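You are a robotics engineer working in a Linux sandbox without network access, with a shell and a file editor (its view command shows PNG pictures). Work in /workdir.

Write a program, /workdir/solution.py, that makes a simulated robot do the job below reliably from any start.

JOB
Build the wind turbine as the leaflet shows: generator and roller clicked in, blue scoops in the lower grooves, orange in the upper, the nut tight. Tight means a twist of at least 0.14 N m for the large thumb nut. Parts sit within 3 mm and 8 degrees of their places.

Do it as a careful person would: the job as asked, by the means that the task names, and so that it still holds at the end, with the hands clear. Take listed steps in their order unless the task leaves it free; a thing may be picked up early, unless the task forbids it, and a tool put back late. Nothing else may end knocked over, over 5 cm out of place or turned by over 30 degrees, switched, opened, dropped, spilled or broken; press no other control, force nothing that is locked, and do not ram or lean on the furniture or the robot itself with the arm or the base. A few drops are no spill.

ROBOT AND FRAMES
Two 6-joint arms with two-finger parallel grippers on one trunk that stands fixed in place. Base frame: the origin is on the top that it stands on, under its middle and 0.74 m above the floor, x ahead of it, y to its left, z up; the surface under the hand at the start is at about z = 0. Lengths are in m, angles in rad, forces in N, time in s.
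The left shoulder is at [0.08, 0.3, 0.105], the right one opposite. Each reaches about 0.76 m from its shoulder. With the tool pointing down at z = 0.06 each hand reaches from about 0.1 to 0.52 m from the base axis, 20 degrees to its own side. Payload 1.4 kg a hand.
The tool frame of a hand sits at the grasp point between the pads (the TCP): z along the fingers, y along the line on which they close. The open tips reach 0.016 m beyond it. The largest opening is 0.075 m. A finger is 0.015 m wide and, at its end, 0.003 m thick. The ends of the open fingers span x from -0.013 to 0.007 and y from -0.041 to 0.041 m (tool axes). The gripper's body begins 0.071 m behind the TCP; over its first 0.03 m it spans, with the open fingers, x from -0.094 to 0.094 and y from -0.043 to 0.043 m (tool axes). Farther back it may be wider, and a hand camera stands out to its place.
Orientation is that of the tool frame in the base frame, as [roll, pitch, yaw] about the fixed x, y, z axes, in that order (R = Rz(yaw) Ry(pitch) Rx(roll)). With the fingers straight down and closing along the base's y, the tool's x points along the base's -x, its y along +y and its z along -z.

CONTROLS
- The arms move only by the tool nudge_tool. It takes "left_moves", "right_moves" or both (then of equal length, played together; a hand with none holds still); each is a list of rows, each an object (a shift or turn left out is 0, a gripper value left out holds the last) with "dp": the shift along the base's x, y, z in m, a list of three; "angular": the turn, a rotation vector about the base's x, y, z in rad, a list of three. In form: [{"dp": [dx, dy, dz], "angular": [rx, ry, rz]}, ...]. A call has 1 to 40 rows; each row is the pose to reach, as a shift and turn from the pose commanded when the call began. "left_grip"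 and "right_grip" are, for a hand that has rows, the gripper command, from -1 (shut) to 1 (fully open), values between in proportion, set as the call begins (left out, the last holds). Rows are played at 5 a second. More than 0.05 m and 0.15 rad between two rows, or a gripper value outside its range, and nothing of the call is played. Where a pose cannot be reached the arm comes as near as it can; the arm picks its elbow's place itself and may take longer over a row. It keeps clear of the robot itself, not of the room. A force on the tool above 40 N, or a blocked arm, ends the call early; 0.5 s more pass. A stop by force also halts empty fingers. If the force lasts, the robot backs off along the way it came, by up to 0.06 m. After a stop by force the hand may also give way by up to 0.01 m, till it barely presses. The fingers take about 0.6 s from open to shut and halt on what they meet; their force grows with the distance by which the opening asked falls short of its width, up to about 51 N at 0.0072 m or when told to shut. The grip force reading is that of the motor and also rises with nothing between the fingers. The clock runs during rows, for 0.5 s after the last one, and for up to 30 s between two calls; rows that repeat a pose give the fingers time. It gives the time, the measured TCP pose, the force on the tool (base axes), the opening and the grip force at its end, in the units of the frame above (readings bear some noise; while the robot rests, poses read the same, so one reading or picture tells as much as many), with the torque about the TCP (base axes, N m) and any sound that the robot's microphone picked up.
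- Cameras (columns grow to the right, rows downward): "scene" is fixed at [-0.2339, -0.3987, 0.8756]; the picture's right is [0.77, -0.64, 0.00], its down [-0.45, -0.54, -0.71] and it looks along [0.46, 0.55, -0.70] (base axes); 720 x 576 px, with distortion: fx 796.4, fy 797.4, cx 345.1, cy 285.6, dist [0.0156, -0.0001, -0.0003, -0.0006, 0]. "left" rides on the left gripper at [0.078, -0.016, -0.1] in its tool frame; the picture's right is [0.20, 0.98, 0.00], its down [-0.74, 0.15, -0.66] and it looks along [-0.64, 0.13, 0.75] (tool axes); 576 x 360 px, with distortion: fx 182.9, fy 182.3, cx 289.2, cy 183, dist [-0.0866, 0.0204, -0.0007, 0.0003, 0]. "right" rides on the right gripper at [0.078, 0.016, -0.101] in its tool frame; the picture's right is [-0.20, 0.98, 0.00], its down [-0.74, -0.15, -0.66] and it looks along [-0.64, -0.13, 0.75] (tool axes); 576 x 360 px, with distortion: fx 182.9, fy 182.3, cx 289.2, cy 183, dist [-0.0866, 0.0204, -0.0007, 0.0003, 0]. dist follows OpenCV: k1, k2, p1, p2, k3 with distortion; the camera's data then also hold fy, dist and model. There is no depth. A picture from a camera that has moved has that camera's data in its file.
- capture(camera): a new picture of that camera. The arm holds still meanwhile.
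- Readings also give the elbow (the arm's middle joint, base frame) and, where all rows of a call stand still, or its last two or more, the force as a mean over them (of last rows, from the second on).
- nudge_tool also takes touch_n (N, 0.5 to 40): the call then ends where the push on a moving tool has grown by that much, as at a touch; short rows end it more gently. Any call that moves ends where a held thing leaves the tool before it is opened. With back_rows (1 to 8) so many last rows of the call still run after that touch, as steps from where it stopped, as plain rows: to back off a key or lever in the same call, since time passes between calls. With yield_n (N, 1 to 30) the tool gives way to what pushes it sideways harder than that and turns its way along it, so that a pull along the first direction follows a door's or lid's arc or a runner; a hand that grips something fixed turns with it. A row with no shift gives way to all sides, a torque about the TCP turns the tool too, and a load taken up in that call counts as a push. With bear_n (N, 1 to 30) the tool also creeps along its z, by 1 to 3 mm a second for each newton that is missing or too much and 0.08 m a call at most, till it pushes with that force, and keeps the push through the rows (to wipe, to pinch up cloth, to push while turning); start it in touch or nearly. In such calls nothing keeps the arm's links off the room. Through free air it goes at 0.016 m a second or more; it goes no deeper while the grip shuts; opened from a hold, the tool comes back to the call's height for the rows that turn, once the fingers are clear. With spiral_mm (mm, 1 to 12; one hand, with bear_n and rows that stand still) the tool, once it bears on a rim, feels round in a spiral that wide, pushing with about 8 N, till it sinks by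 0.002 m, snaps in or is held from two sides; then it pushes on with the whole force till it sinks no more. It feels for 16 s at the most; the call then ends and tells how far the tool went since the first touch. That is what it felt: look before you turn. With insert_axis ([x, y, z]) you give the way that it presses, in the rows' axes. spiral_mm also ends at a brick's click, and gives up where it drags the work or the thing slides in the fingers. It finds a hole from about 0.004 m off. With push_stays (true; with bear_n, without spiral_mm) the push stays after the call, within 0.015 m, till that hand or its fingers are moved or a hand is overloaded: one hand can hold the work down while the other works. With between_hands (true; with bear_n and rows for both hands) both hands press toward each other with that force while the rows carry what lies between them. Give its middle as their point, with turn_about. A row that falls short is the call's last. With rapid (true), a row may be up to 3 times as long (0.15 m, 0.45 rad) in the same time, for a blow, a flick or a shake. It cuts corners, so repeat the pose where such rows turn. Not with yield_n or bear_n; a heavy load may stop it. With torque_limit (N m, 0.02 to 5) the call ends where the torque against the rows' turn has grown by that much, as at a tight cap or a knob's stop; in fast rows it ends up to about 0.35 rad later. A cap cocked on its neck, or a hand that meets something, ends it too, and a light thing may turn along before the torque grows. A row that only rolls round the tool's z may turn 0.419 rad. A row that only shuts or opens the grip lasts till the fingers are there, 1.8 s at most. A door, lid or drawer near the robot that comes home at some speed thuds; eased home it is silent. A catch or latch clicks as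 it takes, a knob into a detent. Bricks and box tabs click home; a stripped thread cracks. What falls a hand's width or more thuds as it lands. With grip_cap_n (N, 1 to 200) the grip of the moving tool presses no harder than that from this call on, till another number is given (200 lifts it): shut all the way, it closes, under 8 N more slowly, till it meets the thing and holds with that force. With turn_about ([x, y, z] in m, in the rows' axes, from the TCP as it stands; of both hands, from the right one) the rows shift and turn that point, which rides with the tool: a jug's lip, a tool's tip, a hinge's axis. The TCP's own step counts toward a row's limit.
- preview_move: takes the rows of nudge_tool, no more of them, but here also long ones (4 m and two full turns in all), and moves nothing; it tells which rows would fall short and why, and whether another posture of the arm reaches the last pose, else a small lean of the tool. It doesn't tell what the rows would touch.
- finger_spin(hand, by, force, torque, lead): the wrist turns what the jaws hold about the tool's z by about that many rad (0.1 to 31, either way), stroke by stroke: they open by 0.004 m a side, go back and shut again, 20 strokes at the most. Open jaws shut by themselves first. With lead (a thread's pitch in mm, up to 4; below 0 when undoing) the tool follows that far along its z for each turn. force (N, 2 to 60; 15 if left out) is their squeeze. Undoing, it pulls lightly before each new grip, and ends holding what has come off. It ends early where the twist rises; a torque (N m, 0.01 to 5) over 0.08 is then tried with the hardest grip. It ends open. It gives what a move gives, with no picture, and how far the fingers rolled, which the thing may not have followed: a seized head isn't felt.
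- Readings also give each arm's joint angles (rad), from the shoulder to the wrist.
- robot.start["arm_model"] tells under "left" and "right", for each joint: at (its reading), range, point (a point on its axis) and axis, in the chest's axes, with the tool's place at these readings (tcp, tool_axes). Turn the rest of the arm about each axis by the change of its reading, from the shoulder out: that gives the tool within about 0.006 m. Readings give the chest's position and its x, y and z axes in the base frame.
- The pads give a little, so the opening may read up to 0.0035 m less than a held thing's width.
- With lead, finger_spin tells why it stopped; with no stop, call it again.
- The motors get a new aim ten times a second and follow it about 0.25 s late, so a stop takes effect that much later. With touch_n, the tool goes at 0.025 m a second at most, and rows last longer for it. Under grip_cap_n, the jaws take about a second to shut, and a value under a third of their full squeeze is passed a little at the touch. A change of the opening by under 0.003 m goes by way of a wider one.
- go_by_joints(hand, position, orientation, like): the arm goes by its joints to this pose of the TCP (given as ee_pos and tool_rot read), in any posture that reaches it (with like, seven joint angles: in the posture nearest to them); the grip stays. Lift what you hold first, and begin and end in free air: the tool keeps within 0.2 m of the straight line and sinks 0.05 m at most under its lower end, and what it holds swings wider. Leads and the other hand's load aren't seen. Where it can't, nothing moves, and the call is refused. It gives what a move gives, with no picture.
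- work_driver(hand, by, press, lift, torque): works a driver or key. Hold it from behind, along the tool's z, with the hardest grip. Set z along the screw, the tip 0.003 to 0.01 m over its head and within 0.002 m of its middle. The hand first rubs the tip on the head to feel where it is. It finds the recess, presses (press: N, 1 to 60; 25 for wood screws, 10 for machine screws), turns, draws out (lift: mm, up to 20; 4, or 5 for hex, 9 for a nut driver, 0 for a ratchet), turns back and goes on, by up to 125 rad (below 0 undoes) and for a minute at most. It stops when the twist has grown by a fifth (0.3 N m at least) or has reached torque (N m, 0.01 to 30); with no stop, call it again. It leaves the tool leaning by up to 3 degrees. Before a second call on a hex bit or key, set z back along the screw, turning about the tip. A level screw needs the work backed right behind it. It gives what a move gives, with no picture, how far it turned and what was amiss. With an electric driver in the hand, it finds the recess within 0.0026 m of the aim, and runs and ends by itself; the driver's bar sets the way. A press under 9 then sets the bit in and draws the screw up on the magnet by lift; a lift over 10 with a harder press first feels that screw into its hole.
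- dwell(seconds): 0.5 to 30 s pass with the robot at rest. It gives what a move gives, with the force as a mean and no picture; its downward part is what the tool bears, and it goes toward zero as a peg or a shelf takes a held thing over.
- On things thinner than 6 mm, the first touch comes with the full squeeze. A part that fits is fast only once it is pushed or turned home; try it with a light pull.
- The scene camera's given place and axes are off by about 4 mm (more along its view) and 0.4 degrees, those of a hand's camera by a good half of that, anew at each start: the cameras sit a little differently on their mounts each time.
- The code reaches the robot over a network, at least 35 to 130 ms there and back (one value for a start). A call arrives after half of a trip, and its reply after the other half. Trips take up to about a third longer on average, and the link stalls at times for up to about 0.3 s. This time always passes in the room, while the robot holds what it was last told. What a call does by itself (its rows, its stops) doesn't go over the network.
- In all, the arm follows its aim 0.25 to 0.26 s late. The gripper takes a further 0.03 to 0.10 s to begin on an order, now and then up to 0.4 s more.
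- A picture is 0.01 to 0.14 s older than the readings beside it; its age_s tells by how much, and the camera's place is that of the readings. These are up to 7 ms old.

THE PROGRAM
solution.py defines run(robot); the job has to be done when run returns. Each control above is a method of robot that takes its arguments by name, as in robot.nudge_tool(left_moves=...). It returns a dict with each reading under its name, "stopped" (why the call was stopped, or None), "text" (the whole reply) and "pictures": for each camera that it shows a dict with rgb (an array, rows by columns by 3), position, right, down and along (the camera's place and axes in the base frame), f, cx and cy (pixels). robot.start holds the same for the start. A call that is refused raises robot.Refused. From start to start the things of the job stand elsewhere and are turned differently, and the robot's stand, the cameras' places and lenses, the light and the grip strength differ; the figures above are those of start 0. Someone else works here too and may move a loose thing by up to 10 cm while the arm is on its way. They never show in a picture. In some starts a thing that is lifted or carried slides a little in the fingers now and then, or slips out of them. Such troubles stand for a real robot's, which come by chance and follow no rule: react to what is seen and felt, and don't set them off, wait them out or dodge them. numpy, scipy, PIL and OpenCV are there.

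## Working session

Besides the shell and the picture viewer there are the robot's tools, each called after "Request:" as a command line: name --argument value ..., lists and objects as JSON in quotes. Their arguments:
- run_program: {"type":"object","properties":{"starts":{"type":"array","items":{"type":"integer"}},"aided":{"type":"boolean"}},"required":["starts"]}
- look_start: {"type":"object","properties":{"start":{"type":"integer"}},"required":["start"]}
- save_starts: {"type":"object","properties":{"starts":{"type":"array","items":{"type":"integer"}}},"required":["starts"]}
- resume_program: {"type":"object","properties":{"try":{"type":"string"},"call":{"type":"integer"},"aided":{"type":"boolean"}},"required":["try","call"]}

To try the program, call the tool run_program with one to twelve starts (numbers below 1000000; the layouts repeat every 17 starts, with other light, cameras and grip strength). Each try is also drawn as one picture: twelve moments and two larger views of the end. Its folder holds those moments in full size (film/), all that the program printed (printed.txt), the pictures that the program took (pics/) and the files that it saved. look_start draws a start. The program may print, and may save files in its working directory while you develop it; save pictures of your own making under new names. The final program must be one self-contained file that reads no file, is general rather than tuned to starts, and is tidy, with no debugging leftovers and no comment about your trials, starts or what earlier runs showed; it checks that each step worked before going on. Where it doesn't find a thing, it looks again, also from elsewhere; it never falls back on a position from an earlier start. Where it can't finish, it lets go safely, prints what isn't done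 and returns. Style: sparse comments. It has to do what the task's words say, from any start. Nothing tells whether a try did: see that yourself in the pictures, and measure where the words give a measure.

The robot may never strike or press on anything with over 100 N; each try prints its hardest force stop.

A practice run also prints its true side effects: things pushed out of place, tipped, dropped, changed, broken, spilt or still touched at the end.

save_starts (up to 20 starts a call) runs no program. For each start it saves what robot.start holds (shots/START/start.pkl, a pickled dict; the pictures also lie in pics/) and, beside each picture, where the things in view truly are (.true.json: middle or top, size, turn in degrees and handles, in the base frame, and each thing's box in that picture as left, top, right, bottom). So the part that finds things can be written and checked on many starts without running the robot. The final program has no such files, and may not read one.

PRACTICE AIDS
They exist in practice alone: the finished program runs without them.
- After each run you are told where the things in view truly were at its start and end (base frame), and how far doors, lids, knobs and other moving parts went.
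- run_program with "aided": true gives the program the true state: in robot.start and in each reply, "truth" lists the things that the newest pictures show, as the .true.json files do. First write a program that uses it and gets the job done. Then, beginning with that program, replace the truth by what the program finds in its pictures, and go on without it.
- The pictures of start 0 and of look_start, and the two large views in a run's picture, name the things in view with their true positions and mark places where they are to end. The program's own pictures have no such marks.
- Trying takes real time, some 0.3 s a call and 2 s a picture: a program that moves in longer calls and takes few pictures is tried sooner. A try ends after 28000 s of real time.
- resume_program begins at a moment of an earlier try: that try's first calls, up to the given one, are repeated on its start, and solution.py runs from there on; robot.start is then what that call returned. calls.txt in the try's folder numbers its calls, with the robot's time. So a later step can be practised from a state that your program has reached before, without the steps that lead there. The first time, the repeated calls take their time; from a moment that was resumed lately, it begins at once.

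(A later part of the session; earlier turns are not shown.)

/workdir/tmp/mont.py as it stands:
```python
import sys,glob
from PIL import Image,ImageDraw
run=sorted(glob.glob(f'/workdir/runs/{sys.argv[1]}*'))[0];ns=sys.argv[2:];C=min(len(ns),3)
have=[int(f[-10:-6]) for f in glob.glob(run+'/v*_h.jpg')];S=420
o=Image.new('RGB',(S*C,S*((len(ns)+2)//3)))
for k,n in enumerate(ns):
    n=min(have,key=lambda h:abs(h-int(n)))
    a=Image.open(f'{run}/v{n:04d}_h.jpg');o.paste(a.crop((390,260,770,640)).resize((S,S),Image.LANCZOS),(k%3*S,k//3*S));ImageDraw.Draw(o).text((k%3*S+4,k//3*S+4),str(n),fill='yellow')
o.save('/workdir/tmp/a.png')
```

Request:
run_program --starts '[3,8,10,13,15,0,2,21,22,26,31,33]' --aided true

```text
start 3: the program ran to its end; ended at 1147 s after 775 calls; force stops 0; side effects: none; picture: runs/037_start3/film.png
truly, at the start (base frame, m): ball bearing middle [0.404, -0.166, 0.004], turned -41.0 degrees; drive wheel middle [0.229, 0.172, 0.007], turned 137.0 degrees; rotor plate middle [0.365, 0.173, 0.028], turned 131.0 degrees; blue scoop middle [0.087, 0.132, 0.026], turned 87.0 degrees; blue scoop middle [0.163, -0.138, 0.026], turned 25.0 degrees; blue scoop middle [0.256, -0.133, 0.026], turned -145.0 degrees; rotor plate middle [0.429, 0.001, 0.028], turned 94.0 degrees; orange scoop middle [0.375, -0.102, 0.026], turned -122.0 degrees; orange scoop middle [0.094, -0.032, 0.026], turned -33.0 degrees; orange scoop middle [0.38, -0.264, 0.026], turned -168.0 degrees; rotor disc middle [0.247, 0.341, 0.007], turned 22.0 degrees; generator middle [0.484, -0.263, 0.018], turned 86.0 degrees; drive roller middle [0.155, -0.065, 0.006], turned 120.0 degrees; large thumb nut middle [0.32, -0.121, 0.008], turned 35.0 degrees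; solar battery middle [0.421, -0.368, 0.011], turned 90.0 degrees; bumper middle [0.345, -0.355, 0.007], turned -90.0 degrees
truly, at the end (base frame, m): rotor plate middle [0.295, 0.025, 0.086], turned 152.0 degrees; blue scoop middle [0.305, -0.004, 0.087], turned -88.0 degrees; blue scoop middle [0.265, 0.031, 0.087], turned 152.0 degrees; rotor plate middle [0.295, 0.025, 0.142], turned 92.0 degrees; orange scoop middle [0.275, 0.001, 0.143], turned -150.0 degrees; orange scoop middle [0.285, 0.054, 0.143], turned 94.0 degrees; rotor disc middle [0.295, 0.025, 0.177], turned -75.0 degrees; generator middle [0.295, -0.01, 0.034], turned -166.0 degrees; large thumb nut middle [0.295, 0.025, 0.192], turned 71.0 degrees; wheel axle middle [0.235, -0.46, 0.022], turned -90.0 degrees; wheel axle middle [0.235, -0.38, 0.022], turned -90.0 degrees; axle keeper middle [0.345, -0.47, 0.005], turned -90.0 degrees; axle keeper middle [0.345, -0.41, 0.005], turned -90.0 degrees; bumper middle [0.345, -0.355, 0.007], turned -90.0 degrees; buggy chassis middle [0.405, -0.66, 0.028], turned -90.0 degrees; twin cell holder middle [0.44, -0.46, 0.009], turned -90.0 degrees
real 1342 clicks 2
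tries ggrbwpbbbpooodn

start 8: the program ran to its end; ended at 1101 s after 738 calls; force stops 0; side effects: none; picture: runs/037_start8/film.png
truly, at the start (base frame, m): ball bearing middle [0.466, 0.047, 0.004], turned -176.0 degrees; drive wheel middle [0.2, 0.172, 0.007], turned -72.0 degrees; rotor plate middle [0.427, 0.401, 0.028], turned -154.0 degrees; blue scoop middle [0.202, -0.145, 0.026], turned 13.0 degrees; blue scoop middle [0.173, 0.102, 0.026], turned 101.0 degrees; blue scoop middle [0.262, -0.064, 0.026], turned -81.0 degrees; rotor plate middle [0.479, 0.254, 0.028], turned -89.0 degrees; orange scoop middle [0.274, 0.225, 0.026], turned 162.0 degrees; orange scoop middle [0.279, 0.051, 0.026], turned -86.0 degrees; orange scoop middle [0.553, -0.094, 0.026], turned 75.0 degrees; rotor disc middle [0.26, 0.584, 0.007], turned 95.0 degrees; generator middle [0.219, 0.271, 0.018], turned -64.0 degrees; drive roller middle [0.434, -0.032, 0.006], turned 81.0 degrees; large thumb nut middle [0.373, 0.057, 0.008], turned -9.0 degrees; axle keeper middle [0.395, -0.27, 0.005], turned -90.0 degrees; axle keeper middle [0.395, -0.21, 0.005], turned -90.0 degrees
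truly, at the end (base frame, m): rotor plate middle [0.345, 0.225, 0.086], turned 148.0 degrees; blue scoop middle [0.316, 0.233, 0.087], turned 149.0 degrees; blue scoop middle [0.353, 0.195, 0.087], turned -92.0 degrees; rotor plate middle [0.345, 0.225, 0.142], turned -151.0 degrees; orange scoop middle [0.324, 0.203, 0.143], turned -150.0 degrees; orange scoop middle [0.376, 0.217, 0.143], turned -30.0 degrees; rotor disc middle [0.345, 0.225, 0.177], turned 11.0 degrees; generator middle [0.345, 0.19, 0.034], turned -145.0 degrees; large thumb nut middle [0.345, 0.225, 0.192], turned 63.0 degrees; wheel axle middle [0.285, -0.26, 0.022], turned -90.0 degrees; buggy chassis middle [0.455, -0.46, 0.028], turned -90.0 degrees; roof panel middle [0.485, -0.638, 0.014], turned -90.0 degrees; axle keeper middle [0.395, -0.27, 0.005], turned -90.0 degrees; wheel axle middle [0.285, -0.18, 0.022], turned -90.0 degrees; axle keeper middle [0.395, -0.21, 0.005], turned -90.0 degrees
real 1356 clicks 2
tries grbbbwpbbbpooodn

start 10: the program ran to its end; ended at 273 s after 236 calls; force stops 0; side effects: none; picture: runs/037_start10/film.png
truly, at the start (base frame, m): ball bearing middle [0.043, 0.074, 0.004], turned 162.0 degrees; drive wheel middle [0.216, 0.35, 0.007], turned -20.0 degrees; rotor plate middle [0.359, 0.274, 0.028], turned -18.0 degrees; blue scoop middle [0.419, -0.044, 0.026], turned 16.0 degrees; blue scoop middle [0.264, -0.007, 0.026], turned 111.0 degrees; blue scoop middle [0.305, -0.087, 0.026], turned -70.0 degrees; rotor plate middle [0.154, 0.062, 0.028], turned 143.0 degrees; orange scoop middle [0.391, -0.167, 0.026], turned 158.0 degrees; orange scoop middle [0.203, 0.191, 0.026], turned -178.0 degrees; orange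 scoop middle [0.276, -0.168, 0.026], turned -106.0 degrees; rotor disc middle [0.337, 0.47, 0.007], turned 152.0 degrees; generator middle [0.254, -0.097, 0.018], turned -101.0 degrees; drive roller middle [0.453, -0.089, 0.006], turned -58.0 degrees; large thumb nut middle [0.398, 0.117, 0.008], turned 33.0 degrees; solar battery middle [0.421, -0.268, 0.011], turned 90.0 degrees; axle keeper middle [0.345, -0.31, 0.005], turned -90.0 degrees
truly, at the end (base frame, m): ball bearing middle [0.043, 0.074, 0.004], turned 162.0 degrees; drive wheel middle [0.216, 0.35, 0.007], turned -20.0 degrees; rotor plate middle [0.359, 0.274, 0.028], turned -18.0 degrees; blue scoop middle [0.419, -0.044, 0.026], turned 16.0 degrees; blue scoop middle [0.264, -0.007, 0.026], turned 111.0 degrees; blue scoop middle [0.305, -0.087, 0.026], turned -70.0 degrees; rotor plate middle [0.154, 0.062, 0.028], turned 143.0 degrees; orange scoop middle [0.391, -0.167, 0.026], turned 158.0 degrees; orange scoop middle [0.203, 0.191, 0.026], turned -178.0 degrees; orange scoop middle [0.276, -0.168, 0.026], turned -106.0 degrees; rotor disc middle [0.337, 0.47, 0.007], turned 152.0 degrees; generator middle [0.295, 0.09, 0.034], turned 7.0 degrees; drive roller middle [0.295, 0.09, 0.048], turned -60.0 degrees; large thumb nut middle [0.398, 0.117, 0.008], turned 33.0 degrees; wheel axle middle [0.235, -0.36, 0.022], turned -90.0 degrees; buggy chassis middle [0.405, -0.56, 0.028], turned -90.0 degrees
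Trying again: it found no way there; nothing moved.
  [212 t250.6] left hand out of reach, approached as far as the arm can: row 2 (row 2: the
  [216 t253.4] left hand out of reach, approached as far as the arm can: row 1 (row 1: the
  [217 t254.1] left hand out of reach, approached as far as the arm can: row 1 (row 1: the
Trying again: it found no way there; nothing moved.
  [220 t255.7] left hand out of reach, approached as far as the arm can: row 2 (row 2: the
  [224 t258.6] left hand out of reach, approached as far as the arm can: row 1 (row 1: the
  [225 t259.3] left hand out of reach, approached as far as the arm can: row 1 (row 1: the
Trying again: it found no way there; nothing moved.
  [228 t260.8] left hand out of reach, approached as far as the arm can: row 2 (row 2: the
  [232 t263.3] left hand out of reach, approached as far as the arm can: row 1 (row 1: the
  [233 t264.1] left hand out of reach, approached as far as the arm can: row 1 (row 1: the
STOPPED it found no way there; nothing moved
real 329 clicks 2
tries grrrr

start 13: the program ran to its end; ended at 1156 s after 850 calls; force stops 0; side effects: none; picture: runs/037_start13/film.png
truly, at the start (base frame, m): ball bearing middle [0.393, 0.048, 0.004], turned -120.0 degrees; drive wheel middle [0.162, 0.321, 0.007], turned 36.0 degrees; rotor plate middle [0.416, 0.316, 0.028], turned -100.0 degrees; blue scoop middle [0.12, -0.093, 0.026], turned -34.0 degrees; blue scoop middle [0.315, 0.289, 0.026], turned 88.0 degrees; blue scoop middle [0.397, -0.071, 0.026], turned 16.0 degrees; rotor plate middle [0.463, 0.159, 0.028], turned 149.0 degrees; orange scoop middle [0.493, -0.142, 0.026], turned 133.0 degrees; orange scoop middle [0.249, -0.022, 0.026], turned 80.0 degrees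; orange scoop middle [0.311, 0.003, 0.026], turned -64.0 degrees; rotor disc middle [0.45, 0.509, 0.007], turned -24.0 degrees; generator middle [0.221, 0.129, 0.018], turned 176.0 degrees; drive roller middle [0.338, -0.074, 0.006], turned -144.0 degrees; large thumb nut middle [0.241, 0.251, 0.008], turned -105.0 degrees; axle keeper middle [0.395, -0.32, 0.005], turned -90.0 degrees; axle keeper middle [0.395, -0.26, 0.005], turned -90.0 degrees
truly, at the end (base frame, m): rotor plate middle [0.345, 0.175, 0.086], turned -91.0 degrees; blue scoop middle [0.353, 0.145, 0.087], turned -90.0 degrees; blue scoop middle [0.315, 0.182, 0.087], turned 151.0 degrees; rotor plate middle [0.345, 0.175, 0.142], turned 88.0 degrees; orange scoop middle [0.324, 0.153, 0.143], turned -151.0 degrees; rotor disc middle [0.345, 0.175, 0.177], turned -85.0 degrees; generator middle [0.345, 0.14, 0.034], turned 174.0 degrees; large thumb nut middle [0.345, 0.175, 0.192], turned -32.0 degrees; wheel axle middle [0.285, -0.31, 0.022], turned -90.0 degrees; buggy chassis middle [0.455, -0.51, 0.028], turned -90.0 degrees; wheel axle middle [0.285, -0.23, 0.022], turned -90.0 degrees; axle keeper middle [0.395, -0.32, 0.005], turned -90.0 degrees; axle keeper middle [0.395, -0.26, 0.005], turned -90.0 degrees; roof panel middle [0.485, -0.688, 0.014], turned -90.0 degrees; twin cell holder middle [0.49, -0.31, 0.009], turned -90.0 degrees; bumper middle [0.395, -0.205, 0.007], turned -90.0 degrees
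real 1329 clicks 2
tries gggggrbwpbbbbpooodn

start 15: the program ran to its end; ended at 1201 s after 826 calls; force stops 0; side effects: none; picture: runs/037_start15/film.png
truly, at the start (base frame, m): ball bearing middle [0.3, 0.137, 0.004], turned 80.0 degrees; drive wheel middle [0.231, 0.145, 0.007], turned -42.0 degrees; rotor plate middle [0.397, 0.545, 0.028], turned 98.0 degrees; blue scoop middle [0.621, 0.004, 0.026], turned 168.0 degrees; blue scoop middle [0.407, 0.054, 0.026], turned 68.0 degrees; blue scoop middle [0.248, 0.248, 0.026], turned 162.0 degrees; rotor plate middle [0.468, 0.295, 0.028], turned -66.0 degrees; orange scoop middle [0.162, 0.28, 0.026], turned -37.0 degrees; orange scoop middle [0.259, 0.346, 0.026], turned 114.0 degrees; orange scoop middle [0.513, 0.086, 0.026], turned -106.0 degrees; rotor disc middle [0.177, 0.465, 0.007], turned 164.0 degrees; generator middle [0.161, 0.334, 0.018], turned -68.0 degrees; drive roller middle [0.371, -0.011, 0.006], turned -159.0 degrees; large thumb nut middle [0.346, 0.076, 0.008], turned 60.0 degrees; axle keeper middle [0.395, -0.22, 0.005], turned -90.0 degrees; buggy chassis middle [0.455, -0.41, 0.028], turned -90.0 degrees
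truly, at the end (base frame, m): rotor plate middle [0.345, 0.275, 0.142], turned 90.0 degrees; blue scoop middle [0.315, 0.282, 0.087], turned 153.0 degrees; blue scoop middle [0.355, 0.245, 0.087], turned -92.0 degrees; rotor plate middle [0.345, 0.275, 0.086], turned -89.0 degrees; orange scoop middle [0.324, 0.252, 0.143], turned -152.0 degrees; rotor disc middle [0.345, 0.275, 0.177], turned 81.0 degrees; generator middle [0.345, 0.24, 0.034], turned -168.0 degrees; large thumb nut middle [0.345, 0.275, 0.192], turned 144.0 degrees; buggy chassis middle [0.455, -0.41, 0.028], turned -90.0 degrees; roof panel middle [0.485, -0.588, 0.014], turned -90.0 degrees; wheel axle middle [0.285, -0.21, 0.022], turned -90.0 degrees; panel rest middle [0.485, -0.588, 0.006], turned -90.0 degrees; axle keeper middle [0.395, -0.22, 0.005], turned -90.0 degrees
Trying again: the generator slipped out of the fingers.
real 1368 clicks 2
tries grbbbwpbbbpoooodn

start 0: the program ran to its end; ended at 1071 s after 731 calls; force stops 0; side effects: none; picture: runs/037_start0/film.png
truly, at the start (base frame, m): ball bearing middle [0.45, -0.047, 0.004], turned 93.0 degrees; rotor plate middle [0.353, 0.29, 0.028], turned -89.0 degrees; blue scoop middle [0.123, 0.179, 0.026], turned 180.0 degrees; blue scoop middle [0.508, -0.01, 0.026], turned -128.0 degrees; blue scoop middle [0.228, 0.006, 0.026], turned -135.0 degrees; rotor plate middle [0.48, 0.13, 0.028], turned -90.0 degrees; orange scoop middle [0.305, -0.071, 0.026], turned -134.0 degrees; orange scoop middle [0.196, 0.068, 0.026], turned 14.0 degrees; orange scoop middle [0.222, 0.123, 0.026], turned -55.0 degrees; rotor disc middle [0.428, 0.466, 0.007], turned -172.0 degrees; generator middle [0.313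, -0.178, 0.018], turned -62.0 degrees; drive roller middle [0.16, -0.009, 0.006], turned -71.0 degrees; large thumb nut middle [0.438, 0.007, 0.008], turned -77.0 degrees; axle keeper middle [0.395, -0.31, 0.005], turned -90.0 degrees; bumper middle [0.395, -0.255, 0.007], turned -90.0 degrees; solar battery middle [0.471, -0.268, 0.011], turned 90.0 degrees
truly, at the end (base frame, m): rotor plate middle [0.345, 0.125, 0.142], turned -151.0 degrees; blue scoop middle [0.355, 0.095, 0.087], turned -91.0 degrees; blue scoop middle [0.314, 0.131, 0.087], turned 151.0 degrees; rotor plate middle [0.345, 0.125, 0.086], turned -89.0 degrees; orange scoop middle [0.323, 0.102, 0.143], turned -152.0 degrees; rotor disc middle [0.345, 0.125, 0.177], turned 151.0 degrees; generator middle [0.345, 0.09, 0.034], turned 47.0 degrees; large thumb nut middle [0.345, 0.125, 0.192], turned -53.0 degrees; wheel axle middle [0.285, -0.28, 0.022], turned -90.0 degrees; buggy chassis middle [0.455, -0.56, 0.028], turned -90.0 degrees; roof panel middle [0.485, -0.738, 0.014], turned -90.0 degrees
Trying again: the orange is not where it was.
real 1207 clicks 2
tries ggrbwpbbbpooodn

start 2: the program ran to its end; ended at 1054 s after 761 calls; force stops 0; side effects: none; picture: runs/037_start2/film.png
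truly, at the start (base frame, m): ball bearing middle [0.453, 0.048, 0.004], turned -138.0 degrees; drive wheel middle [0.301, 0.447, 0.007], turned 47.0 degrees; rotor plate middle [0.43, 0.562, 0.028], turned 43.0 degrees; blue scoop middle [0.215, 0.33, 0.026], turned -89.0 degrees; blue scoop middle [0.299, 0.136, 0.026], turned -77.0 degrees; blue scoop middle [0.243, 0.107, 0.026], turned 19.0 degrees; rotor plate middle [0.447, 0.313, 0.028], turned 71.0 degrees; orange scoop middle [0.186, 0.186, 0.026], turned -130.0 degrees; orange scoop middle [0.356, 0.008, 0.026], turned 7.0 degrees; orange scoop middle [0.225, -0.073, 0.026], turned -73.0 degrees; rotor disc middle [0.148, 0.512, 0.007], turned -154.0 degrees; generator middle [0.386, 0.423, 0.018], turned 70.0 degrees; drive roller middle [0.235, 0.19, 0.006], turned -129.0 degrees; large thumb nut middle [0.392, 0.088, 0.008], turned -149.0 degrees; axle keeper middle [0.395, -0.22, 0.005], turned -90.0 degrees; buggy chassis middle [0.455, -0.41, 0.028], turned -90.0 degrees
truly, at the end (base frame, m): rotor plate middle [0.345, 0.275, 0.086], turned 31.0 degrees; blue scoop middle [0.315, 0.281, 0.087], turned 149.0 degrees; blue scoop middle [0.355, 0.245, 0.087], turned -89.0 degrees; rotor plate middle [0.345, 0.275, 0.142], turned 89.0 degrees; orange scoop middle [0.324, 0.253, 0.143], turned -151.0 degrees; rotor disc middle [0.345, 0.275, 0.177], turned -179.0 degrees; large thumb nut middle [0.345, 0.275, 0.192], turned -77.0 degrees; buggy chassis middle [0.455, -0.41, 0.028], turned -90.0 degrees; roof panel middle [0.485, -0.588, 0.014], turned -90.0 degrees; wheel axle middle [0.285, -0.21, 0.022], turned -90.0 degrees; panel rest middle [0.485, -0.588, 0.006], turned -90.0 degrees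; axle keeper middle [0.395, -0.22, 0.005], turned -90.0 degrees
Trying again: the orange is not where it was.
Trying again: the fingers missed the disc.
Trying again: row 1 steps farther than a row can; nothing moved.
slid nut 1.9 10.8 [ 2.37 -0.27  6.22  0.48 -1.42 -0.23]
real 1182 clicks 2
tries ggrbbbwpbbbpooodn

start 21: the program ran to its end; ended at 1205 s after 820 calls; force stops 0; side effects: none; picture: runs/037_start21/film.png
truly, at the start (base frame, m): ball bearing middle [0.192, -0.059, 0.004], turned 53.0 degrees; drive wheel middle [0.185, 0.156, 0.007], turned 130.0 degrees; rotor plate middle [0.409, 0.326, 0.028], turned -81.0 degrees; blue scoop middle [0.337, -0.17, 0.026], turned -66.0 degrees; blue scoop middle [0.412, -0.088, 0.026], turned -44.0 degrees; blue scoop middle [0.252, -0.058, 0.026], turned -81.0 degrees; rotor plate middle [0.412, 0.022, 0.028], turned 92.0 degrees; orange scoop middle [0.162, 0.019, 0.026], turned -74.0 degrees; orange scoop middle [0.18, -0.229, 0.026], turned 62.0 degrees; rotor disc middle [0.249, 0.373, 0.007], turned -26.0 degrees; generator middle [0.274, 0.251, 0.018], turned 140.0 degrees; drive roller middle [0.05, -0.064, 0.006], turned 10.0 degrees; large thumb nut middle [0.368, 0.153, 0.008], turned -60.0 degrees; solar battery middle [0.421, -0.318, 0.011], turned 90.0 degrees; bumper middle [0.345, -0.305, 0.007], turned -90.0 degrees; cell rest middle [0.445, -0.318, 0.003], turned -90.0 degrees
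truly, at the end (base frame, m): rotor plate middle [0.295, 0.075, 0.086], turned -92.0 degrees; blue scoop middle [0.265, 0.083, 0.087], turned 149.0 degrees; blue scoop middle [0.304, 0.045, 0.087], turned -92.0 degrees; rotor plate middle [0.295, 0.075, 0.142], turned 88.0 degrees; orange scoop middle [0.273, 0.053, 0.143], turned -151.0 degrees; orange scoop middle [0.325, 0.067, 0.143], turned -29.0 degrees; orange scoop middle [0.287, 0.105, 0.143], turned 88.0 degrees; rotor disc middle [0.295, 0.075, 0.177], turned -98.0 degrees; generator middle [0.295, 0.04, 0.034], turned 91.0 degrees; large thumb nut middle [0.295, 0.075, 0.192], turned -24.0 degrees; wheel axle middle [0.235, -0.41, 0.022], turned -90.0 degrees; wheel axle middle [0.235, -0.33, 0.022], turned -90.0 degrees; axle keeper middle [0.345, -0.42, 0.005], turned -90.0 degrees; axle keeper middle [0.345, -0.36, 0.005], turned -90.0 degrees; buggy chassis middle [0.405, -0.61, 0.028], turned -90.0 degrees; bumper middle [0.345, -0.305, 0.007], turned -90.0 degrees
real 1367 clicks 2
tries grbwpbbbpooodn

start 22: the program ran to its end; ended at 1026 s after 746 calls; force stops 0; side effects: none; picture: runs/037_start22/film.png
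truly, at the start (base frame, m): ball bearing middle [0.409, -0.06, 0.004], turned 112.0 degrees; drive wheel middle [0.34, 0.242, 0.007], turned 34.0 degrees; rotor plate middle [0.475, 0.213, 0.028], turned -90.0 degrees; blue scoop middle [0.191, 0.121, 0.026], turned -56.0 degrees; blue scoop middle [0.285, -0.135, 0.026], turned 180.0 degrees; blue scoop middle [0.293, -0.08, 0.026], turned 140.0 degrees; rotor plate middle [0.46, 0.074, 0.028], turned 36.0 degrees; orange scoop middle [0.265, -0.198, 0.026], turned 124.0 degrees; orange scoop middle [0.143, -0.109, 0.026], turned 52.0 degrees; orange scoop middle [0.236, -0.024, 0.026], turned -28.0 degrees; rotor disc middle [0.383, 0.388, 0.007], turned -58.0 degrees; generator middle [0.257, 0.035, 0.018], turned 121.0 degrees; drive roller middle [0.499, -0.077, 0.006], turned -137.0 degrees; large thumb nut middle [0.368, -0.214, 0.008], turned -47.0 degrees; bumper middle [0.395, -0.305, 0.007], turned -90.0 degrees; axle keeper middle [0.395, -0.36, 0.005], turned -90.0 degrees
truly, at the end (base frame, m): rotor plate middle [0.345, 0.075, 0.142], turned -151.0 degrees; blue scoop middle [0.352, 0.044, 0.087], turned -92.0 degrees; blue scoop middle [0.315, 0.083, 0.087], turned 148.0 degrees; rotor plate middle [0.345, 0.075, 0.086], turned 28.0 degrees; orange scoop middle [0.323, 0.052, 0.143], turned -151.0 degrees; orange scoop middle [0.336, 0.105, 0.143], turned 89.0 degrees; rotor disc middle [0.345, 0.075, 0.177], turned -129.0 degrees; generator middle [0.345, 0.04, 0.034], turned 169.0 degrees; large thumb nut middle [0.345, 0.075, 0.192], turned 25.0 degrees; wheel axle middle [0.285, -0.41, 0.022], turned -90.0 degrees; wheel axle middle [0.285, -0.33, 0.022], turned -90.0 degrees; axle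 keeper middle [0.395, -0.42, 0.005], turned -90.0 degrees; axle keeper middle [0.395, -0.36, 0.005], turned -90.0 degrees; buggy chassis middle [0.455, -0.61, 0.028], turned -90.0 degrees; bumper middle [0.395, -0.305, 0.007], turned -90.0 degrees; twin cell holder middle [0.49, -0.41, 0.009], turned -90.0 degrees
Trying again: the left arm stopped short.
real 1177 clicks 2
tries grbwpbbbbpooodn

start 26: the program ran to its end; ended at 1274 s after 921 calls; force stops 0; side effects: none; picture: runs/037_start26/film.png
truly, at the start (base frame, m): ball bearing middle [0.045, -0.144, 0.004], turned -17.0 degrees; drive wheel middle [0.301, 0.207, 0.007], turned 81.0 degrees; rotor plate middle [0.201, -0.018, 0.028], turned -133.0 degrees; blue scoop middle [0.184, -0.154, 0.026], turned -151.0 degrees; blue scoop middle [0.43, 0.15, 0.026], turned 175.0 degrees; blue scoop middle [0.371, -0.174, 0.026], turned -178.0 degrees; rotor plate middle [0.471, 0.041, 0.028], turned -95.0 degrees; orange scoop middle [0.255, -0.19, 0.026], turned -43.0 degrees; orange scoop middle [0.431, -0.159, 0.026], turned -163.0 degrees; orange scoop middle [0.324, -0.267, 0.026], turned 76.0 degrees; rotor disc middle [0.462, 0.359, 0.007], turned 175.0 degrees; generator middle [0.203, 0.192, 0.018], turned -117.0 degrees; drive roller middle [0.447, -0.216, 0.006], turned 164.0 degrees; large thumb nut middle [0.355, -0.078, 0.008], turned 43.0 degrees; bumper middle [0.395, -0.305, 0.007], turned -90.0 degrees; axle keeper middle [0.395, -0.36, 0.005], turned -90.0 degrees
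truly, at the end (base frame, m): rotor plate middle [0.345, 0.075, 0.142], turned -160.0 degrees; blue scoop middle [0.354, 0.045, 0.087], turned -93.0 degrees; blue scoop middle [0.315, 0.083, 0.087], turned 148.0 degrees; rotor plate middle [0.345, 0.075, 0.086], turned -91.0 degrees; orange scoop middle [0.373, 0.062, 0.143], turned -40.0 degrees; orange scoop middle [0.32, 0.056, 0.143], turned -160.0 degrees; orange scoop middle [0.341, 0.106, 0.143], turned 80.0 degrees; rotor disc middle [0.345, 0.075, 0.177], turned 126.0 degrees; generator middle [0.345, 0.04, 0.034], turned -165.0 degrees; large thumb nut middle [0.345, 0.075, 0.192], turned 99.0 degrees; wheel axle middle [0.285, -0.41, 0.022], turned -90.0 degrees; wheel axle middle [0.285, -0.33, 0.022], turned -90.0 degrees; axle keeper middle [0.395, -0.42, 0.005], turned -90.0 degrees; axle keeper middle [0.395, -0.36, 0.005], turned -90.0 degrees; buggy chassis middle [0.455, -0.61, 0.028], turned -90.0 degrees; bumper middle [0.395, -0.305, 0.007], turned -90.0 degrees
Trying again: the fingers missed the roller.
Trying again: the roller is not where it was.
Trying again: the fingers missed the orange.
real 1500 clicks 2
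tries grbbbbbwpbbbpoooodn

start 31: the program ran to its end; ended at 1083 s after 762 calls; force stops 0; side effects: none; picture: runs/037_start31/film.png
truly, at the start (base frame, m): ball bearing middle [0.418, -0.199, 0.004], turned -91.0 degrees; drive wheel middle [0.239, 0.244, 0.007], turned 17.0 degrees; rotor plate middle [0.413, 0.257, 0.028], turned -92.0 degrees; blue scoop middle [0.076, -0.03, 0.026], turned -94.0 degrees; blue scoop middle [0.131, -0.001, 0.026], turned -60.0 degrees; blue scoop middle [0.232, -0.066, 0.026], turned -56.0 degrees; rotor plate middle [0.421, 0.119, 0.028], turned -90.0 degrees; orange scoop middle [0.336, -0.106, 0.026], turned -120.0 degrees; orange scoop middle [0.222, 0.05, 0.026], turned -149.0 degrees; orange scoop middle [0.204, 0.128, 0.026], turned 99.0 degrees; rotor disc middle [0.222, 0.364, 0.007], turned 26.0 degrees; generator middle [0.07, 0.077, 0.018], turned -138.0 degrees; drive roller middle [0.155, 0.212, 0.006], turned 68.0 degrees; large thumb nut middle [0.434, -0.077, 0.008], turned 84.0 degrees; solar battery middle [0.421, -0.268, 0.011], turned 90.0 degrees; axle keeper middle [0.345, -0.31, 0.005], turned -90.0 degrees
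truly, at the end (base frame, m): rotor plate middle [0.295, 0.125, 0.142], turned -152.0 degrees; blue scoop middle [0.264, 0.132, 0.087], turned 148.0 degrees; blue scoop middle [0.304, 0.095, 0.087], turned -90.0 degrees; rotor plate middle [0.295, 0.125, 0.086], turned -89.0 degrees; orange scoop middle [0.273, 0.103, 0.143], turned -153.0 degrees; orange scoop middle [0.287, 0.155, 0.143], turned 88.0 degrees; rotor disc middle [0.295, 0.125, 0.177], turned -47.0 degrees; generator middle [0.295, 0.09, 0.034], turned -174.0 degrees; large thumb nut middle [0.295, 0.125, 0.192], turned 132.0 degrees; wheel axle middle [0.235, -0.36, 0.022], turned -90.0 degrees; buggy chassis middle [0.405, -0.56, 0.028], turned -90.0 degrees; axle keeper middle [0.345, -0.37, 0.005], turned -90.0 degrees; wheel axle middle [0.235, -0.28, 0.022], turned -90.0 degrees; axle keeper middle [0.345, -0.31, 0.005], turned -90.0 degrees; twin cell holder middle [0.44, -0.36, 0.009], turned -90.0 degrees; roof panel middle [0.435, -0.738, 0.014], turned -90.0 degrees
  [146 t203.0] heard: thud | stopped in row 13 (left hand): the held thing left the tool; 
Trying again: the wheel slipped out of the fingers.
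real 1288 clicks 2
tries grbwpbbbpooodn

start 33: the program ran to its end; ended at 1152 s after 842 calls; force stops 0; side effects: none; picture: runs/037_start33/film.png
truly, at the start (base frame, m): ball bearing middle [0.208, 0.478, 0.004], turned -49.0 degrees; drive wheel middle [0.44, 0.743, 0.007], turned -159.0 degrees; rotor plate middle [0.438, 0.615, 0.028], turned -87.0 degrees; blue scoop middle [0.366, 0.33, 0.026], turned -96.0 degrees; blue scoop middle [0.292, 0.329, 0.026], turned -30.0 degrees; blue scoop middle [0.444, 0.318, 0.026], turned -82.0 degrees; rotor plate middle [0.48, 0.49, 0.028], turned -87.0 degrees; orange scoop middle [0.307, 0.378, 0.026], turned 29.0 degrees; orange scoop middle [0.269, 0.217, 0.026], turned 30.0 degrees; orange scoop middle [0.431, 0.166, 0.026], turned -49.0 degrees; rotor disc middle [0.168, 0.655, 0.007], turned -27.0 degrees; generator middle [0.161, 0.381, 0.018], turned -114.0 degrees; drive roller middle [0.133, 0.165, 0.006], turned 36.0 degrees; large thumb nut middle [0.331, 0.227, 0.008], turned 137.0 degrees; buggy chassis middle [0.455, -0.21, 0.028], turned -90.0 degrees; roof panel middle [0.485, -0.388, 0.014], turned -90.0 degrees
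truly, at the end (base frame, m): rotor plate middle [0.345, 0.475, 0.142], turned -31.0 degrees; blue scoop middle [0.355, 0.446, 0.087], turned -90.0 degrees; blue scoop middle [0.315, 0.482, 0.087], turned 151.0 degrees; rotor plate middle [0.345, 0.475, 0.086], turned -89.0 degrees; orange scoop middle [0.323, 0.453, 0.143], turned -153.0 degrees; orange scoop middle [0.375, 0.468, 0.143], turned -31.0 degrees; rotor disc middle [0.345, 0.475, 0.177], turned -63.0 degrees; generator middle [0.345, 0.44, 0.034], turned 126.0 degrees; drive roller middle [0.345, 0.44, 0.048], turned 0.0 degrees; large thumb nut middle [0.345, 0.475, 0.192], turned -127.0 degrees; roof panel middle [0.485, -0.388, 0.014], turned -90.0 degrees
Trying again: the fingers missed the wheel.
real 1320 clicks 2
tries grbbbbbbbbbbwpbbbpooodn
```

```bash
cd /workdir && sed -n '/plan bearing/,$p' runs/037_start10/v.txt | cut -c1-330 | head -14; echo; sed -n '/SAVED s8/,$p' runs/037_start26/v.txt | grep -v "sink\|twist" | cut -c1-200; cat tmp/spin.py tmp/tr.py
```

```text
plan bearing 3.2 left [40. 72.] tilt 40 arc -24 spot None
  [188 t234.9] left hand out of reach, approached as far as the arm can: row 34 (row 34: the arm would meet the robot's body; short by 0.007 m and 0.0 rad)
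  [192 t237.9] left hand out of reach, approached as far as the arm can: row 1 (row 1: the arm would meet the robot's body; short by 0.009 m and 0.035 rad)
  [193 t238.7] left hand out of reach, approached as far as the arm can: row 1 (row 1: the arm would meet the robot's body; short by 0.006 m and 0.017 rad)
Trying again: it found no way there; nothing moved.
plan bearing 3.2 left [40. 72.] tilt 40 arc -24 spot None
  [196 t240.2] left hand out of reach, approached as far as the arm can: row 2 (row 2: the arm would meet the robot's body; short by 0.004 m and 0.0 rad)
  [200 t242.9] left hand out of reach, approached as far as the arm can: row 1 (row 1: the arm would meet the robot's body; short by 0.007 m and 0.035 rad)
  [201 t243.7] left hand out of reach, approached as far as the arm can: row 1 (row 1: the arm would meet the robot's body; short by 0.006 m and 0.017 rad)
Trying again: it found no way there; nothing moved.
plan bearing 3.2 left [40. 72.] tilt 40 arc -24 spot None
  [204 t245.2] left hand out of reach, approached as far as the arm can: row 2 (row 2: the arm would meet the robot's body; short by 0.006 m and 0.017 rad)
  [208 t248.2] left hand out of reach, approached as far as the arm can: row 1 (row 1: the arm would meet the robot's body; short by 0.008 m and 0.035 rad)
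  [209 t248.9] left hand out of reach, approached as far as the arm can: row 1 (row 1: the arm would meet the robot's body; short by 0.007 m and 0.017 rad)

SAVED s8 at call 535 t672.4
plan plate 1.7 left [203. -19.] tilt 37 arc -135 spot None
  [539 t681.0] look (879, 975) 3.8s ODD generator(3.2 -2 0.1)
closed [1.17 0.07 0.23] gap 16.3
  [549 t694.2] look (477, 593) 3.5s ODD generator(3.2 -2 0.1)
[554] plate lined off -1.1 1.4 89.8 | err -0.1 0.4 -0.2 | foot 203 tilt 0 (0.1) | F 5 -4 4.5
[570] plate entered off -0.7 0.4 74 | err -0.5 0.4 0 | foot 187 tilt 0 (0.2) | F 4.9 -3.3 4.8
[576] plate lowered off -0.4 0.2 0.4 | err -0.3 0.3 0.4 | foot 114 tilt 0 (0.1) | F 4.9 -3.3 2.8
let go plate False [-0.06  0.01 -0.8   0.18 -0.21 -0.15]
[580] done plate est 0.1 0.1 113.2 lean -0.2 0.2 | err -0 0.2 -0.8 | z 114 170 yaw -150.0 tilt 0
SAVED s9 at call 580 t726.9
plan orange 2.1 left [ 251. -199.] tilt 30 arc -31 spot None
closed [ 2.3   1.31 -1.25] gap 3.7
  [596 t749.4] look (766, 933) 1.8s ODD generator(3.2 -2 0.1)
[599] orange lined off 1.4 0.6 12.6 | err 0.7 -0.8 0 | foot 129 tilt 0 (0.2) | F 6.1 -4.6 4.1
[618] orange entered off 1.4 -1.5 -0.5 | err 0.5 -1.7 -1.2 | foot 116 tilt 1 (0.9) | F -6.8 4.1 -4.4
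let go orange False [-0.24 -0.22 -0.45  0.42 -1.19  2.06]
[622] done orange est 26.4 -15.3 115.9 lean 0.4 -1 | err -0.2 -0.7 -1 | z 117 169 yaw -27.0 tilt 0
SAVED s10 at call 622 t771.7
plan orange 3.2 left [ 335. -272.] tilt 52 arc 27 spot None
closed [ 8.6  -2.58  1.5 ] gap 1.2
Trying again: the fingers missed the orange.
plan orange 3.5 left [ 427. -150.] tilt 52 arc -18 spot None
  [644 t802.1] look (464, 580) 1.3s ODD generator(3.2 -2 0.1)
closed [ 1.31 -0.28 -0.15] gap 3.6
  [651 t811.4] look (93, 129) 0.4s ODD orange(-1.9 -2.5 0 0.6)
  [654] found orange [ 340. -273.] (2 -2 0 -0.7)
[657] orange lined off -1 -1 13.4 | err -0.5 0.2 -0.2 | foot 129 tilt 1 (0.4) | F 0.5 -6.2 1.7
[675] orange entered off 0.3 -0.9 -0.7 | err -0.4 -0.5 -0.2 | foot 116 tilt 1 (0.8) | F -1.8 4.2 -0.5
  [679 t838.6] look (777, 893) 1.6s ODD generator(3.2 -2.1 0.1)
let go orange False [-0.11 -0.16  0.79  1.13  0.31 -0.47]
[679] done orange est -25.8 -15.3 117.2 lean 1 0.4 | err 0.1 0.1 0.2 | z 117 169 yaw -150.0 tilt 0
SAVED s11 at call 679 t838.6
plan orange 5.3 left [ 340. -273.] tilt 52 arc 42 spot None
  [683 t846.5] look (441, 523) 1.5s ODD generator(3.2 -2.1 0.1)
closed [ 3.35 -0.37 -3.17] gap 3.8
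  [695 t868.4] look (716, 849) 1.9s ODD generator(3.2 -2.1 0.1)
[699] orange lined off 0.4 -0 13.7 | err 0.5 0.7 -0 | foot 130 tilt 0 (0.2) | F -4.2 1.1 -4.4
[708] orange entered off -1.8 0.9 3.1 | err 0.7 0.4 0.5 | foot 119 tilt 1 (0.8) | F 5 -1.2 2.3
[711] orange lined off 3.9 -2.1 15.3 | err 0.6 -0.2 0.6 | foot 131 tilt 0 (0.8) | F -1.7 0.4 -0.2
[732] orange entered off 1.6 -0.9 0.5 | err 0.1 0 0.7 | foot 116 tilt 1 (1.3) | F -5.4 1.3 -3.1
let go orange False [-0.31  0.09  1.04 -0.29 -0.12 -1.54]
[736] done orange est 5.7 28.9 117.4 lean -0.4 0.1 | err 0.7 -0.1 0.3 | z 117 169 yaw 80.0 tilt 0
SAVED s12 at call 736 t905.0
plan disc 2.8 left [467. 356.] tilt 30 arc 96 spot None
  [740 t912.0] look (526, 589) 1.2s ODD orange(4 -2.5 -0.4 0.1)
closed [-0.83 -0.66  1.5 ] gap 18.4
  [750 t926.1] look (724, 865) 1.8s ODD generator(3.2 -2.1 0.1)
[752] disc lined off -0.8 0.4 33.4 | err 0.3 -0.5 0.4 | foot 202 tilt 1 (0.3) | F 4.8 -3.1 4.3
[768] disc entered off 0.2 0.1 18.1 | err 0.3 0.2 0.1 | foot 187 tilt 1 (0.3) | F 3.7 -3.4 2.7
[774] disc lowered off 0.2 0.4 0.2 | err 0.3 0.5 0.2 | foot 169 tilt 1 (0.1) | F 5.2 -3.8 3.1
  [778 t951.0] look (618, 732) 2.2s ODD orange(3.9 -2.3 -0.4 0.2)
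let go disc False [ 0.03 -0.02 -0.6   0.48 -0.02 -0.  ]
[778] done disc est 0 0 169.4 lean -0.5 0 | err -0 0 -0.6 | z 170 184 yaw 126.0 tilt 0
SAVED s13 at call 778 t951.0
plan nut 1.9 left [357. -80.] tilt 25 arc 36 spot None
  [782 t960.0] look (446, 513) 1.9s ODD blue(2.2 -2 0.2 -0.2 tilt 0/0.8) orange(3.9 -2.4 -0.4 0.2)
  [785 t965.5] look (159, 215) 0.4s ODD generator(3.2 -2.1 0.1) roller(3.4 -2.3 0.3) plate(3.3 -1.9 -0.7 -1.8) blue(2.2 -2 0.2 -0.2 tilt 0/0.8)
closed [0.5  0.19 0.06] gap 28.8
  [791 t972.9] look (150, 201) 0.5s ODD generator(3.2 -2.1 0.1) blue(2.2 -2 0.2 -0.2 tilt 0/0.8)
  [794 t979.5] look (609, 682) 1.5s ODD orange(3.8 -2.4 -0.4 0.2)
[796] nut lined off 0.2 0.7 20.6 | err 0.2 -0.3 1.2 | foot 204 tilt 0 (0.2) | F 3.5 -3.8 4.5
[812] nut entered off 0.6 0.3 8.7 | err 0.6 0.3 0.2 | foot 192 tilt 0 (0.3) | F -6.7 5.2 -6.8
[817] nut stroke off 0 -0.1 8.5 | err 0.1 -0 -0 | foot 192 tilt 0 (0.1) | F -1.8 4.5 -4.1
[838] nut stroke off 0 -0.2 6.9 | err 0.1 -0.1 0.5 | foot 190 tilt 0 (0.2) | F 0.7 1.8 -1.9
[859] nut stroke off 0 -0.2 5.2 | err 0.1 -0.1 0.7 | foot 189 tilt 0 (0.2) | F -3.7 6.1 -3.7
[880] nut stroke off -0 -0.2 3.4 | err 0.1 -0.1 -0.1 | foot 187 tilt 0 (0.2) | F -2.6 5.1 -3.9
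[901] nut stroke off -0 -0.2 1.8 | err 0.1 -0.1 0.4 | foot 185 tilt 0 (0.3) | F -2.7 3.7 -3
  [907 t1253.2] stopped in row 14 (left hand): the torque grew by the amount asked; the commanded pose is now the measured one
[910] nut stroke off -0 -0.2 1.1 | err 0.1 -0.1 0.6 | foot 185 tilt 0 (0.3) | F -3.9 4.7 -4.9
  [920 t1268.5] look (573, 657) 1.8s ODD orange(4 -2.1 -0.5 0.8)
let go nut False [ 0.19 -0.01  1.11 -0.27 -0.01  0.  ]
[920] done nut est 0.1 -0.1 185.1 lean 0.3 0 | err 0.1 -0.1 0.6 | z 185 200 yaw 99.0 tilt 0
SAVED s14 at call 920 t1268.5
real 1500 clicks 2
"""jumps in the yaw of plates on the shaft"""
import pickle,sys,glob,numpy as np
for run in sorted(sum((glob.glob('/workdir/runs/'+a+'*') for a in sys.argv[1:]),[])):
    f=open(run+'/log.pkl','rb');last={};out=[];gap=0
    while f.peek(1):
        n,name,k,r=pickle.load(f)
        if name!='capture': gap=r['left_finger_gap'];what=f"{name[:2]}{len(k.get('left_moves',[]))}"
        for t in r.get('truth') or []:
            z=round(t['centre'][2]*1e3) if 'centre' in t else 0
            if t['name']=='rotor plate' and (abs(z-86)<2 or abs(z-142)<2):
                key=z>100
                if key in last and abs((t['yaw']-last[key][0]+60)%120-60)>=3: out.append(f"{'LU'[key]}{last[key][1]}-{n}:{what}:g{gap*1e3:.0f}:{(t['yaw']-last[key][0]+60)%120-60:+.0f}")
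                last[key]=(t['yaw'],n)
    print(run.split('/')[-1],*out,'end',[(v[0]+90+60*k+60)%120-60 for k,v in last.items()])
"""python3 tmp/tr.py run name n0 n1: truth of the named things above the table"""
import pickle,sys,numpy as np
run,names,a,b=sys.argv[1],sys.argv[2].split(','),int(sys.argv[3]),int(sys.argv[4])
f=open('/workdir/runs/'+run+'/log.pkl','rb')
while f.peek(1):
    n,name,k,r=pickle.load(f)
    if a<=n<=b and name!='capture':
        g=[t for t in r.get('truth') or [] if any(x in t['name'] for x in names) and (t['centre'][2]>.04 or np.linalg.norm(np.subtract(t['centre'],r['left_ee_pos']))<.06)]
        print(n,name[:2],*(np.array(r['left_ee_pos'])*1e3).round(1),'F',*r['left_contact_force'],round(r['left_finger_gap']*1e3,1),*[f"| {t['name'][-5:]} {' '.join(str(round(v*1e3)) for v in t['centre'])} y{t['yaw']:.0f} t{t['tilt']}" for t in g])
```

```bash
cd /workdir && python3 tmp/spin.py 037; python3 tmp/tr.py 037_start26 plate,orange 694 736 | cut -c1-220; python3 tmp/mont.py 037_start26 695 697 699 711 736
```

```text
037_start0 end [1.0, -1.0]
037_start10 end []
037_start13 U567-568:nu3:g10:-4 U608-609:nu3:g4:+4 end [-1.0, -2.0]
037_start15 end [1.0, 0.0]
037_start2 end [1.0, -1.0]
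037_start21 end [-2.0, -2.0]
037_start22 end [-2.0, -1.0]
037_start26 U707-708:go0:g4:+3 U732-733:nu3:g10:-10 end [-1.0, -10.0]
037_start3 L351-352:nu3:g10:-8 L393-394:nu3:g4:+7 L394-395:nu3:g4:+5 end [2.0, 2.0]
037_start31 L316-317:nu3:g10:+4 L389-390:nu3:g4:-3 end [1.0, -2.0]
037_start33 end [1.0, -1.0]
037_start8 end [-2.0, -1.0]
697 nu 334.1 102.9 178.0 F -1.1 1.7 2.2 3.8 | plate 345 75 142 y-150 t0 | plate 345 75 86 y-91 t0 | scoop 376 68 143 y-27 t0 | scoop 324 52 143 y-150 t0 | scoop 335 105 151 y90 t1
699 nu 335.8 103.0 182.4 F -4.2 1.1 -4.4 3.8 | plate 345 75 142 y-150 t0 | plate 345 75 86 y-91 t0 | scoop 376 68 143 y-27 t0 | scoop 324 52 143 y-150 t0 | scoop 336 104 156 y90 t0
700 go 335.4 102.6 182.4 F -0.4 0.7 -1.1 3.8 | plate 345 75 142 y-150 t0 | plate 345 75 86 y-91 t0 | scoop 376 68 143 y-27 t0 | scoop 324 52 143 y-150 t0 | scoop 336 104 156 y90 t0
701 go 335.0 102.5 181.8 F 2.4 0.6 2.7 3.8 | plate 345 75 142 y-150 t0 | plate 345 75 86 y-91 t0 | scoop 376 68 143 y-27 t0 | scoop 324 52 143 y-150 t0 | scoop 336 104 155 y90 t0
702 go 334.7 103.0 180.4 F 2.0 0.2 1.7 3.8 | plate 345 75 142 y-150 t0 | plate 345 75 86 y-91 t0 | scoop 376 68 143 y-27 t0 | scoop 324 52 143 y-150 t0 | scoop 335 105 154 y90 t0
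703 go 334.0 103.1 178.9 F 1.9 -0.1 3.1 3.8 | plate 345 75 142 y-150 t0 | plate 345 75 86 y-91 t0 | scoop 376 68 143 y-27 t0 | scoop 324 52 143 y-150 t0 | scoop 334 105 152 y90 t1
704 go 334.2 103.3 178.5 F 0.7 1.0 2.5 3.8 | plate 345 75 142 y-150 t0 | plate 345 75 86 y-91 t0 | scoop 376 68 143 y-27 t0 | scoop 324 52 143 y-150 t0 | scoop 334 105 152 y90 t1
705 go 335.3 103.7 176.3 F -0.4 -0.3 3.5 3.8 | plate 345 75 142 y-150 t0 | plate 345 75 86 y-91 t0 | scoop 376 68 143 y-27 t0 | scoop 324 52 143 y-150 t0 | scoop 335 105 150 y90 t1
706 go 335.6 102.9 175.3 F 0.2 -0.5 2.7 3.8 | plate 345 75 142 y-150 t0 | plate 345 75 86 y-91 t0 | scoop 376 68 143 y-27 t0 | scoop 324 52 143 y-150 t0 | scoop 336 105 149 y90 t1
707 go 335.7 102.9 174.1 F -0.6 0.8 2.7 3.8 | plate 345 75 142 y-150 t0 | plate 345 75 86 y-91 t0 | scoop 376 68 143 y-27 t0 | scoop 324 52 143 y-150 t0 | scoop 336 105 147 y90 t1
708 go 334.3 103.3 172.1 F 5.0 -1.2 2.3 3.8 | plate 345 75 141 y-147 t0 | plate 345 75 86 y-91 t0 | scoop 375 70 142 y-25 t0 | scoop 325 51 142 y-147 t0 | scoop 334 105 145 y90 t1
709 nu 334.2 103.4 177.5 F -0.2 -0.7 -3.9 3.8 | plate 345 75 141 y-148 t0 | plate 345 75 86 y-91 t0 | scoop 375 70 142 y-26 t0 | scoop 325 52 142 y-148 t0 | scoop 335 105 150 y90 t1
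710 nu 337.8 101.2 184.0 F -1.7 0.4 -0.2 3.8 | plate 345 75 141 y-148 t0 | plate 345 75 86 y-91 t0 | scoop 375 70 142 y-26 t0 | scoop 325 52 142 y-148 t0 | scoop 338 103 157 y90 t0
712 go 336.4 101.6 183.7 F 4.5 -1.4 3.2 3.8 | plate 345 75 141 y-148 t0 | plate 345 75 86 y-91 t0 | scoop 375 70 142 y-26 t0 | scoop 325 52 142 y-148 t0 | scoop 337 103 157 y90 t0
713 go 335.6 102.0 183.1 F 4.2 -0.7 2.9 3.8 | plate 345 75 141 y-148 t0 | plate 345 75 86 y-91 t0 | scoop 375 70 142 y-26 t0 | scoop 325 52 142 y-148 t0 | scoop 336 104 156 y90 t0
714 go 334.1 101.5 182.5 F 4.1 -0.3 3.4 3.8 | plate 345 75 141 y-148 t0 | plate 345 75 86 y-91 t0 | scoop 375 70 142 y-26 t0 | scoop 325 52 142 y-148 t0 | scoop 335 103 156 y90 t0
715 go 334.1 102.1 180.4 F 3.3 -0.8 3.0 3.8 | plate 345 75 141 y-148 t0 | plate 345 75 86 y-91 t0 | scoop 375 70 142 y-26 t0 | scoop 325 52 142 y-148 t0 | scoop 335 104 154 y90 t0
716 go 334.2 102.4 180.0 F 2.8 -1.2 3.0 3.8 | plate 345 75 141 y-148 t0 | plate 345 75 86 y-91 t0 | scoop 375 70 142 y-26 t0 | scoop 325 52 142 y-148 t0 | scoop 335 104 153 y90 t0
717 go 335.4 103.1 179.4 F 1.1 -0.5 2.9 3.8 | plate 345 75 141 y-148 t0 | plate 345 75 86 y-91 t0 | scoop 375 70 142 y-26 t0 | scoop 325 52 142 y-148 t0 | scoop 335 104 153 y90 t0
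718 go 334.9 102.3 178.9 F 2.1 0.4 3.9 3.8 | plate 345 75 141 y-148 t0 | plate 345 75 86 y-91 t0 | scoop 375 70 142 y-26 t0 | scoop 325 52 142 y-148 t0 | scoop 336 104 152 y90 t1
719 go 335.3 102.8 177.8 F 1.3 0.2 3.3 3.8 | plate 345 75 141 y-148 t0 | plate 345 75 86 y-91 t0 | scoop 375 70 142 y-26 t0 | scoop 325 52 142 y-148 t0 | scoop 335 104 151 y90 t1
720 go 334.5 102.5 176.6 F 3.8 -2.0 2.6 3.8 | plate 345 75 141 y-148 t0 | plate 345 75 86 y-91 t0 | scoop 375 70 142 y-26 t0 | scoop 325 52 142 y-148 t0 | scoop 335 104 150 y90 t0
721 go 335.3 102.8 176.0 F 1.5 -1.0 2.8 3.8 | plate 345 75 141 y-148 t0 | plate 345 75 86 y-91 t0 | scoop 375 70 142 y-26 t0 | scoop 325 52 142 y-148 t0 | scoop 335 104 149 y90 t0
722 go 334.5 102.7 174.4 F 4.3 -0.6 2.7 3.8 | plate 345 75 141 y-148 t0 | plate 345 75 86 y-91 t0 | scoop 375 69 142 y-26 t0 | scoop 325 52 142 y-148 t0 | scoop 335 104 148 y90 t0
723 go 334.8 102.9 172.9 F 4.3 -0.9 4.1 3.8 | plate 345 75 141 y-149 t0 | plate 345 75 86 y-91 t0 | scoop 375 68 142 y-27 t0 | scoop 324 51 142 y-149 t0 | scoop 335 104 146 y90 t0
724 go 334.8 102.9 171.6 F 3.9 -1.8 3.2 3.8 | plate 345 75 141 y-149 t0 | plate 345 75 86 y-91 t0 | scoop 375 68 142 y-27 t0 | scoop 324 51 142 y-149 t0 | scoop 335 104 145 y90 t0
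725 go 334.4 102.7 171.1 F 3.7 -0.7 3.8 3.8 | plate 345 75 141 y-149 t0 | plate 345 75 86 y-91 t0 | scoop 375 68 142 y-27 t0 | scoop 324 51 142 y-149 t0 | scoop 335 104 144 y90 t0
726 go 335.0 103.1 170.5 F 2.7 -0.8 3.0 3.8 | plate 345 75 141 y-149 t0 | plate 345 75 86 y-91 t0 | scoop 375 68 142 y-27 t0 | scoop 324 51 142 y-149 t0 | scoop 335 104 144 y90 t0
727 go 335.3 103.2 169.1 F 3.3 -1.6 3.1 3.8 | plate 345 75 142 y-149 t0 | plate 345 75 86 y-91 t0 | scoop 375 68 143 y-27 t0 | scoop 324 52 143 y-150 t0 | scoop 336 104 142 y90 t0
728 go 335.2 103.3 168.9 F 1.8 -0.7 5.2 3.8 | plate 345 75 142 y-150 t1 | plate 345 75 86 y-91 t0 | scoop 375 68 143 y-28 t1 | scoop 324 52 143 y-150 t1 | scoop 336 104 142 y90 t1
729 go 335.2 103.2 168.9 F 2.7 -0.6 3.7 3.8 | plate 345 75 142 y-150 t1 | plate 345 75 86 y-91 t0 | scoop 375 68 143 y-28 t1 | scoop 324 52 143 y-150 t1 | scoop 336 104 142 y90 t1
730 go 335.2 102.7 168.6 F 1.9 0.3 6.7 3.8 | plate 345 75 142 y-150 t1 | plate 345 75 86 y-91 t0 | scoop 375 68 143 y-28 t1 | scoop 324 52 143 y-150 t1 | scoop 336 104 142 y90 t1
731 go 335.0 102.6 168.4 F 0.9 1.7 7.9 3.8 | plate 345 75 142 y-150 t1 | plate 345 75 86 y-91 t0 | scoop 375 68 143 y-28 t1 | scoop 324 52 143 y-150 t1 | scoop 336 104 142 y90 t1
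732 go 335.2 102.5 168.9 F -5.4 1.3 -3.1 3.8 | plate 345 75 142 y-150 t1 | plate 345 75 86 y-91 t0 | scoop 375 68 143 y-28 t1 | scoop 324 52 143 y-150 t1 | scoop 336 104 142 y90 t1
733 nu 335.3 102.2 169.4 F -1.0 0.9 -0.6 9.7 | plate 345 75 141 y-160 t0 | plate 345 75 86 y-91 t0 | scoop 373 62 142 y-40 t0 | scoop 320 56 142 y-160 t0 | scoop 340 105 143 y80 t4
734 nu 335.9 103.2 191.9 F -3.4 0.6 -3.3 9.7 | plate 345 75 142 y-160 t0 | plate 345 75 86 y-91 t0 | scoop 373 62 143 y-40 t0 | scoop 320 56 143 y-160 t0 | scoop 341 106 143 y80 t0
```

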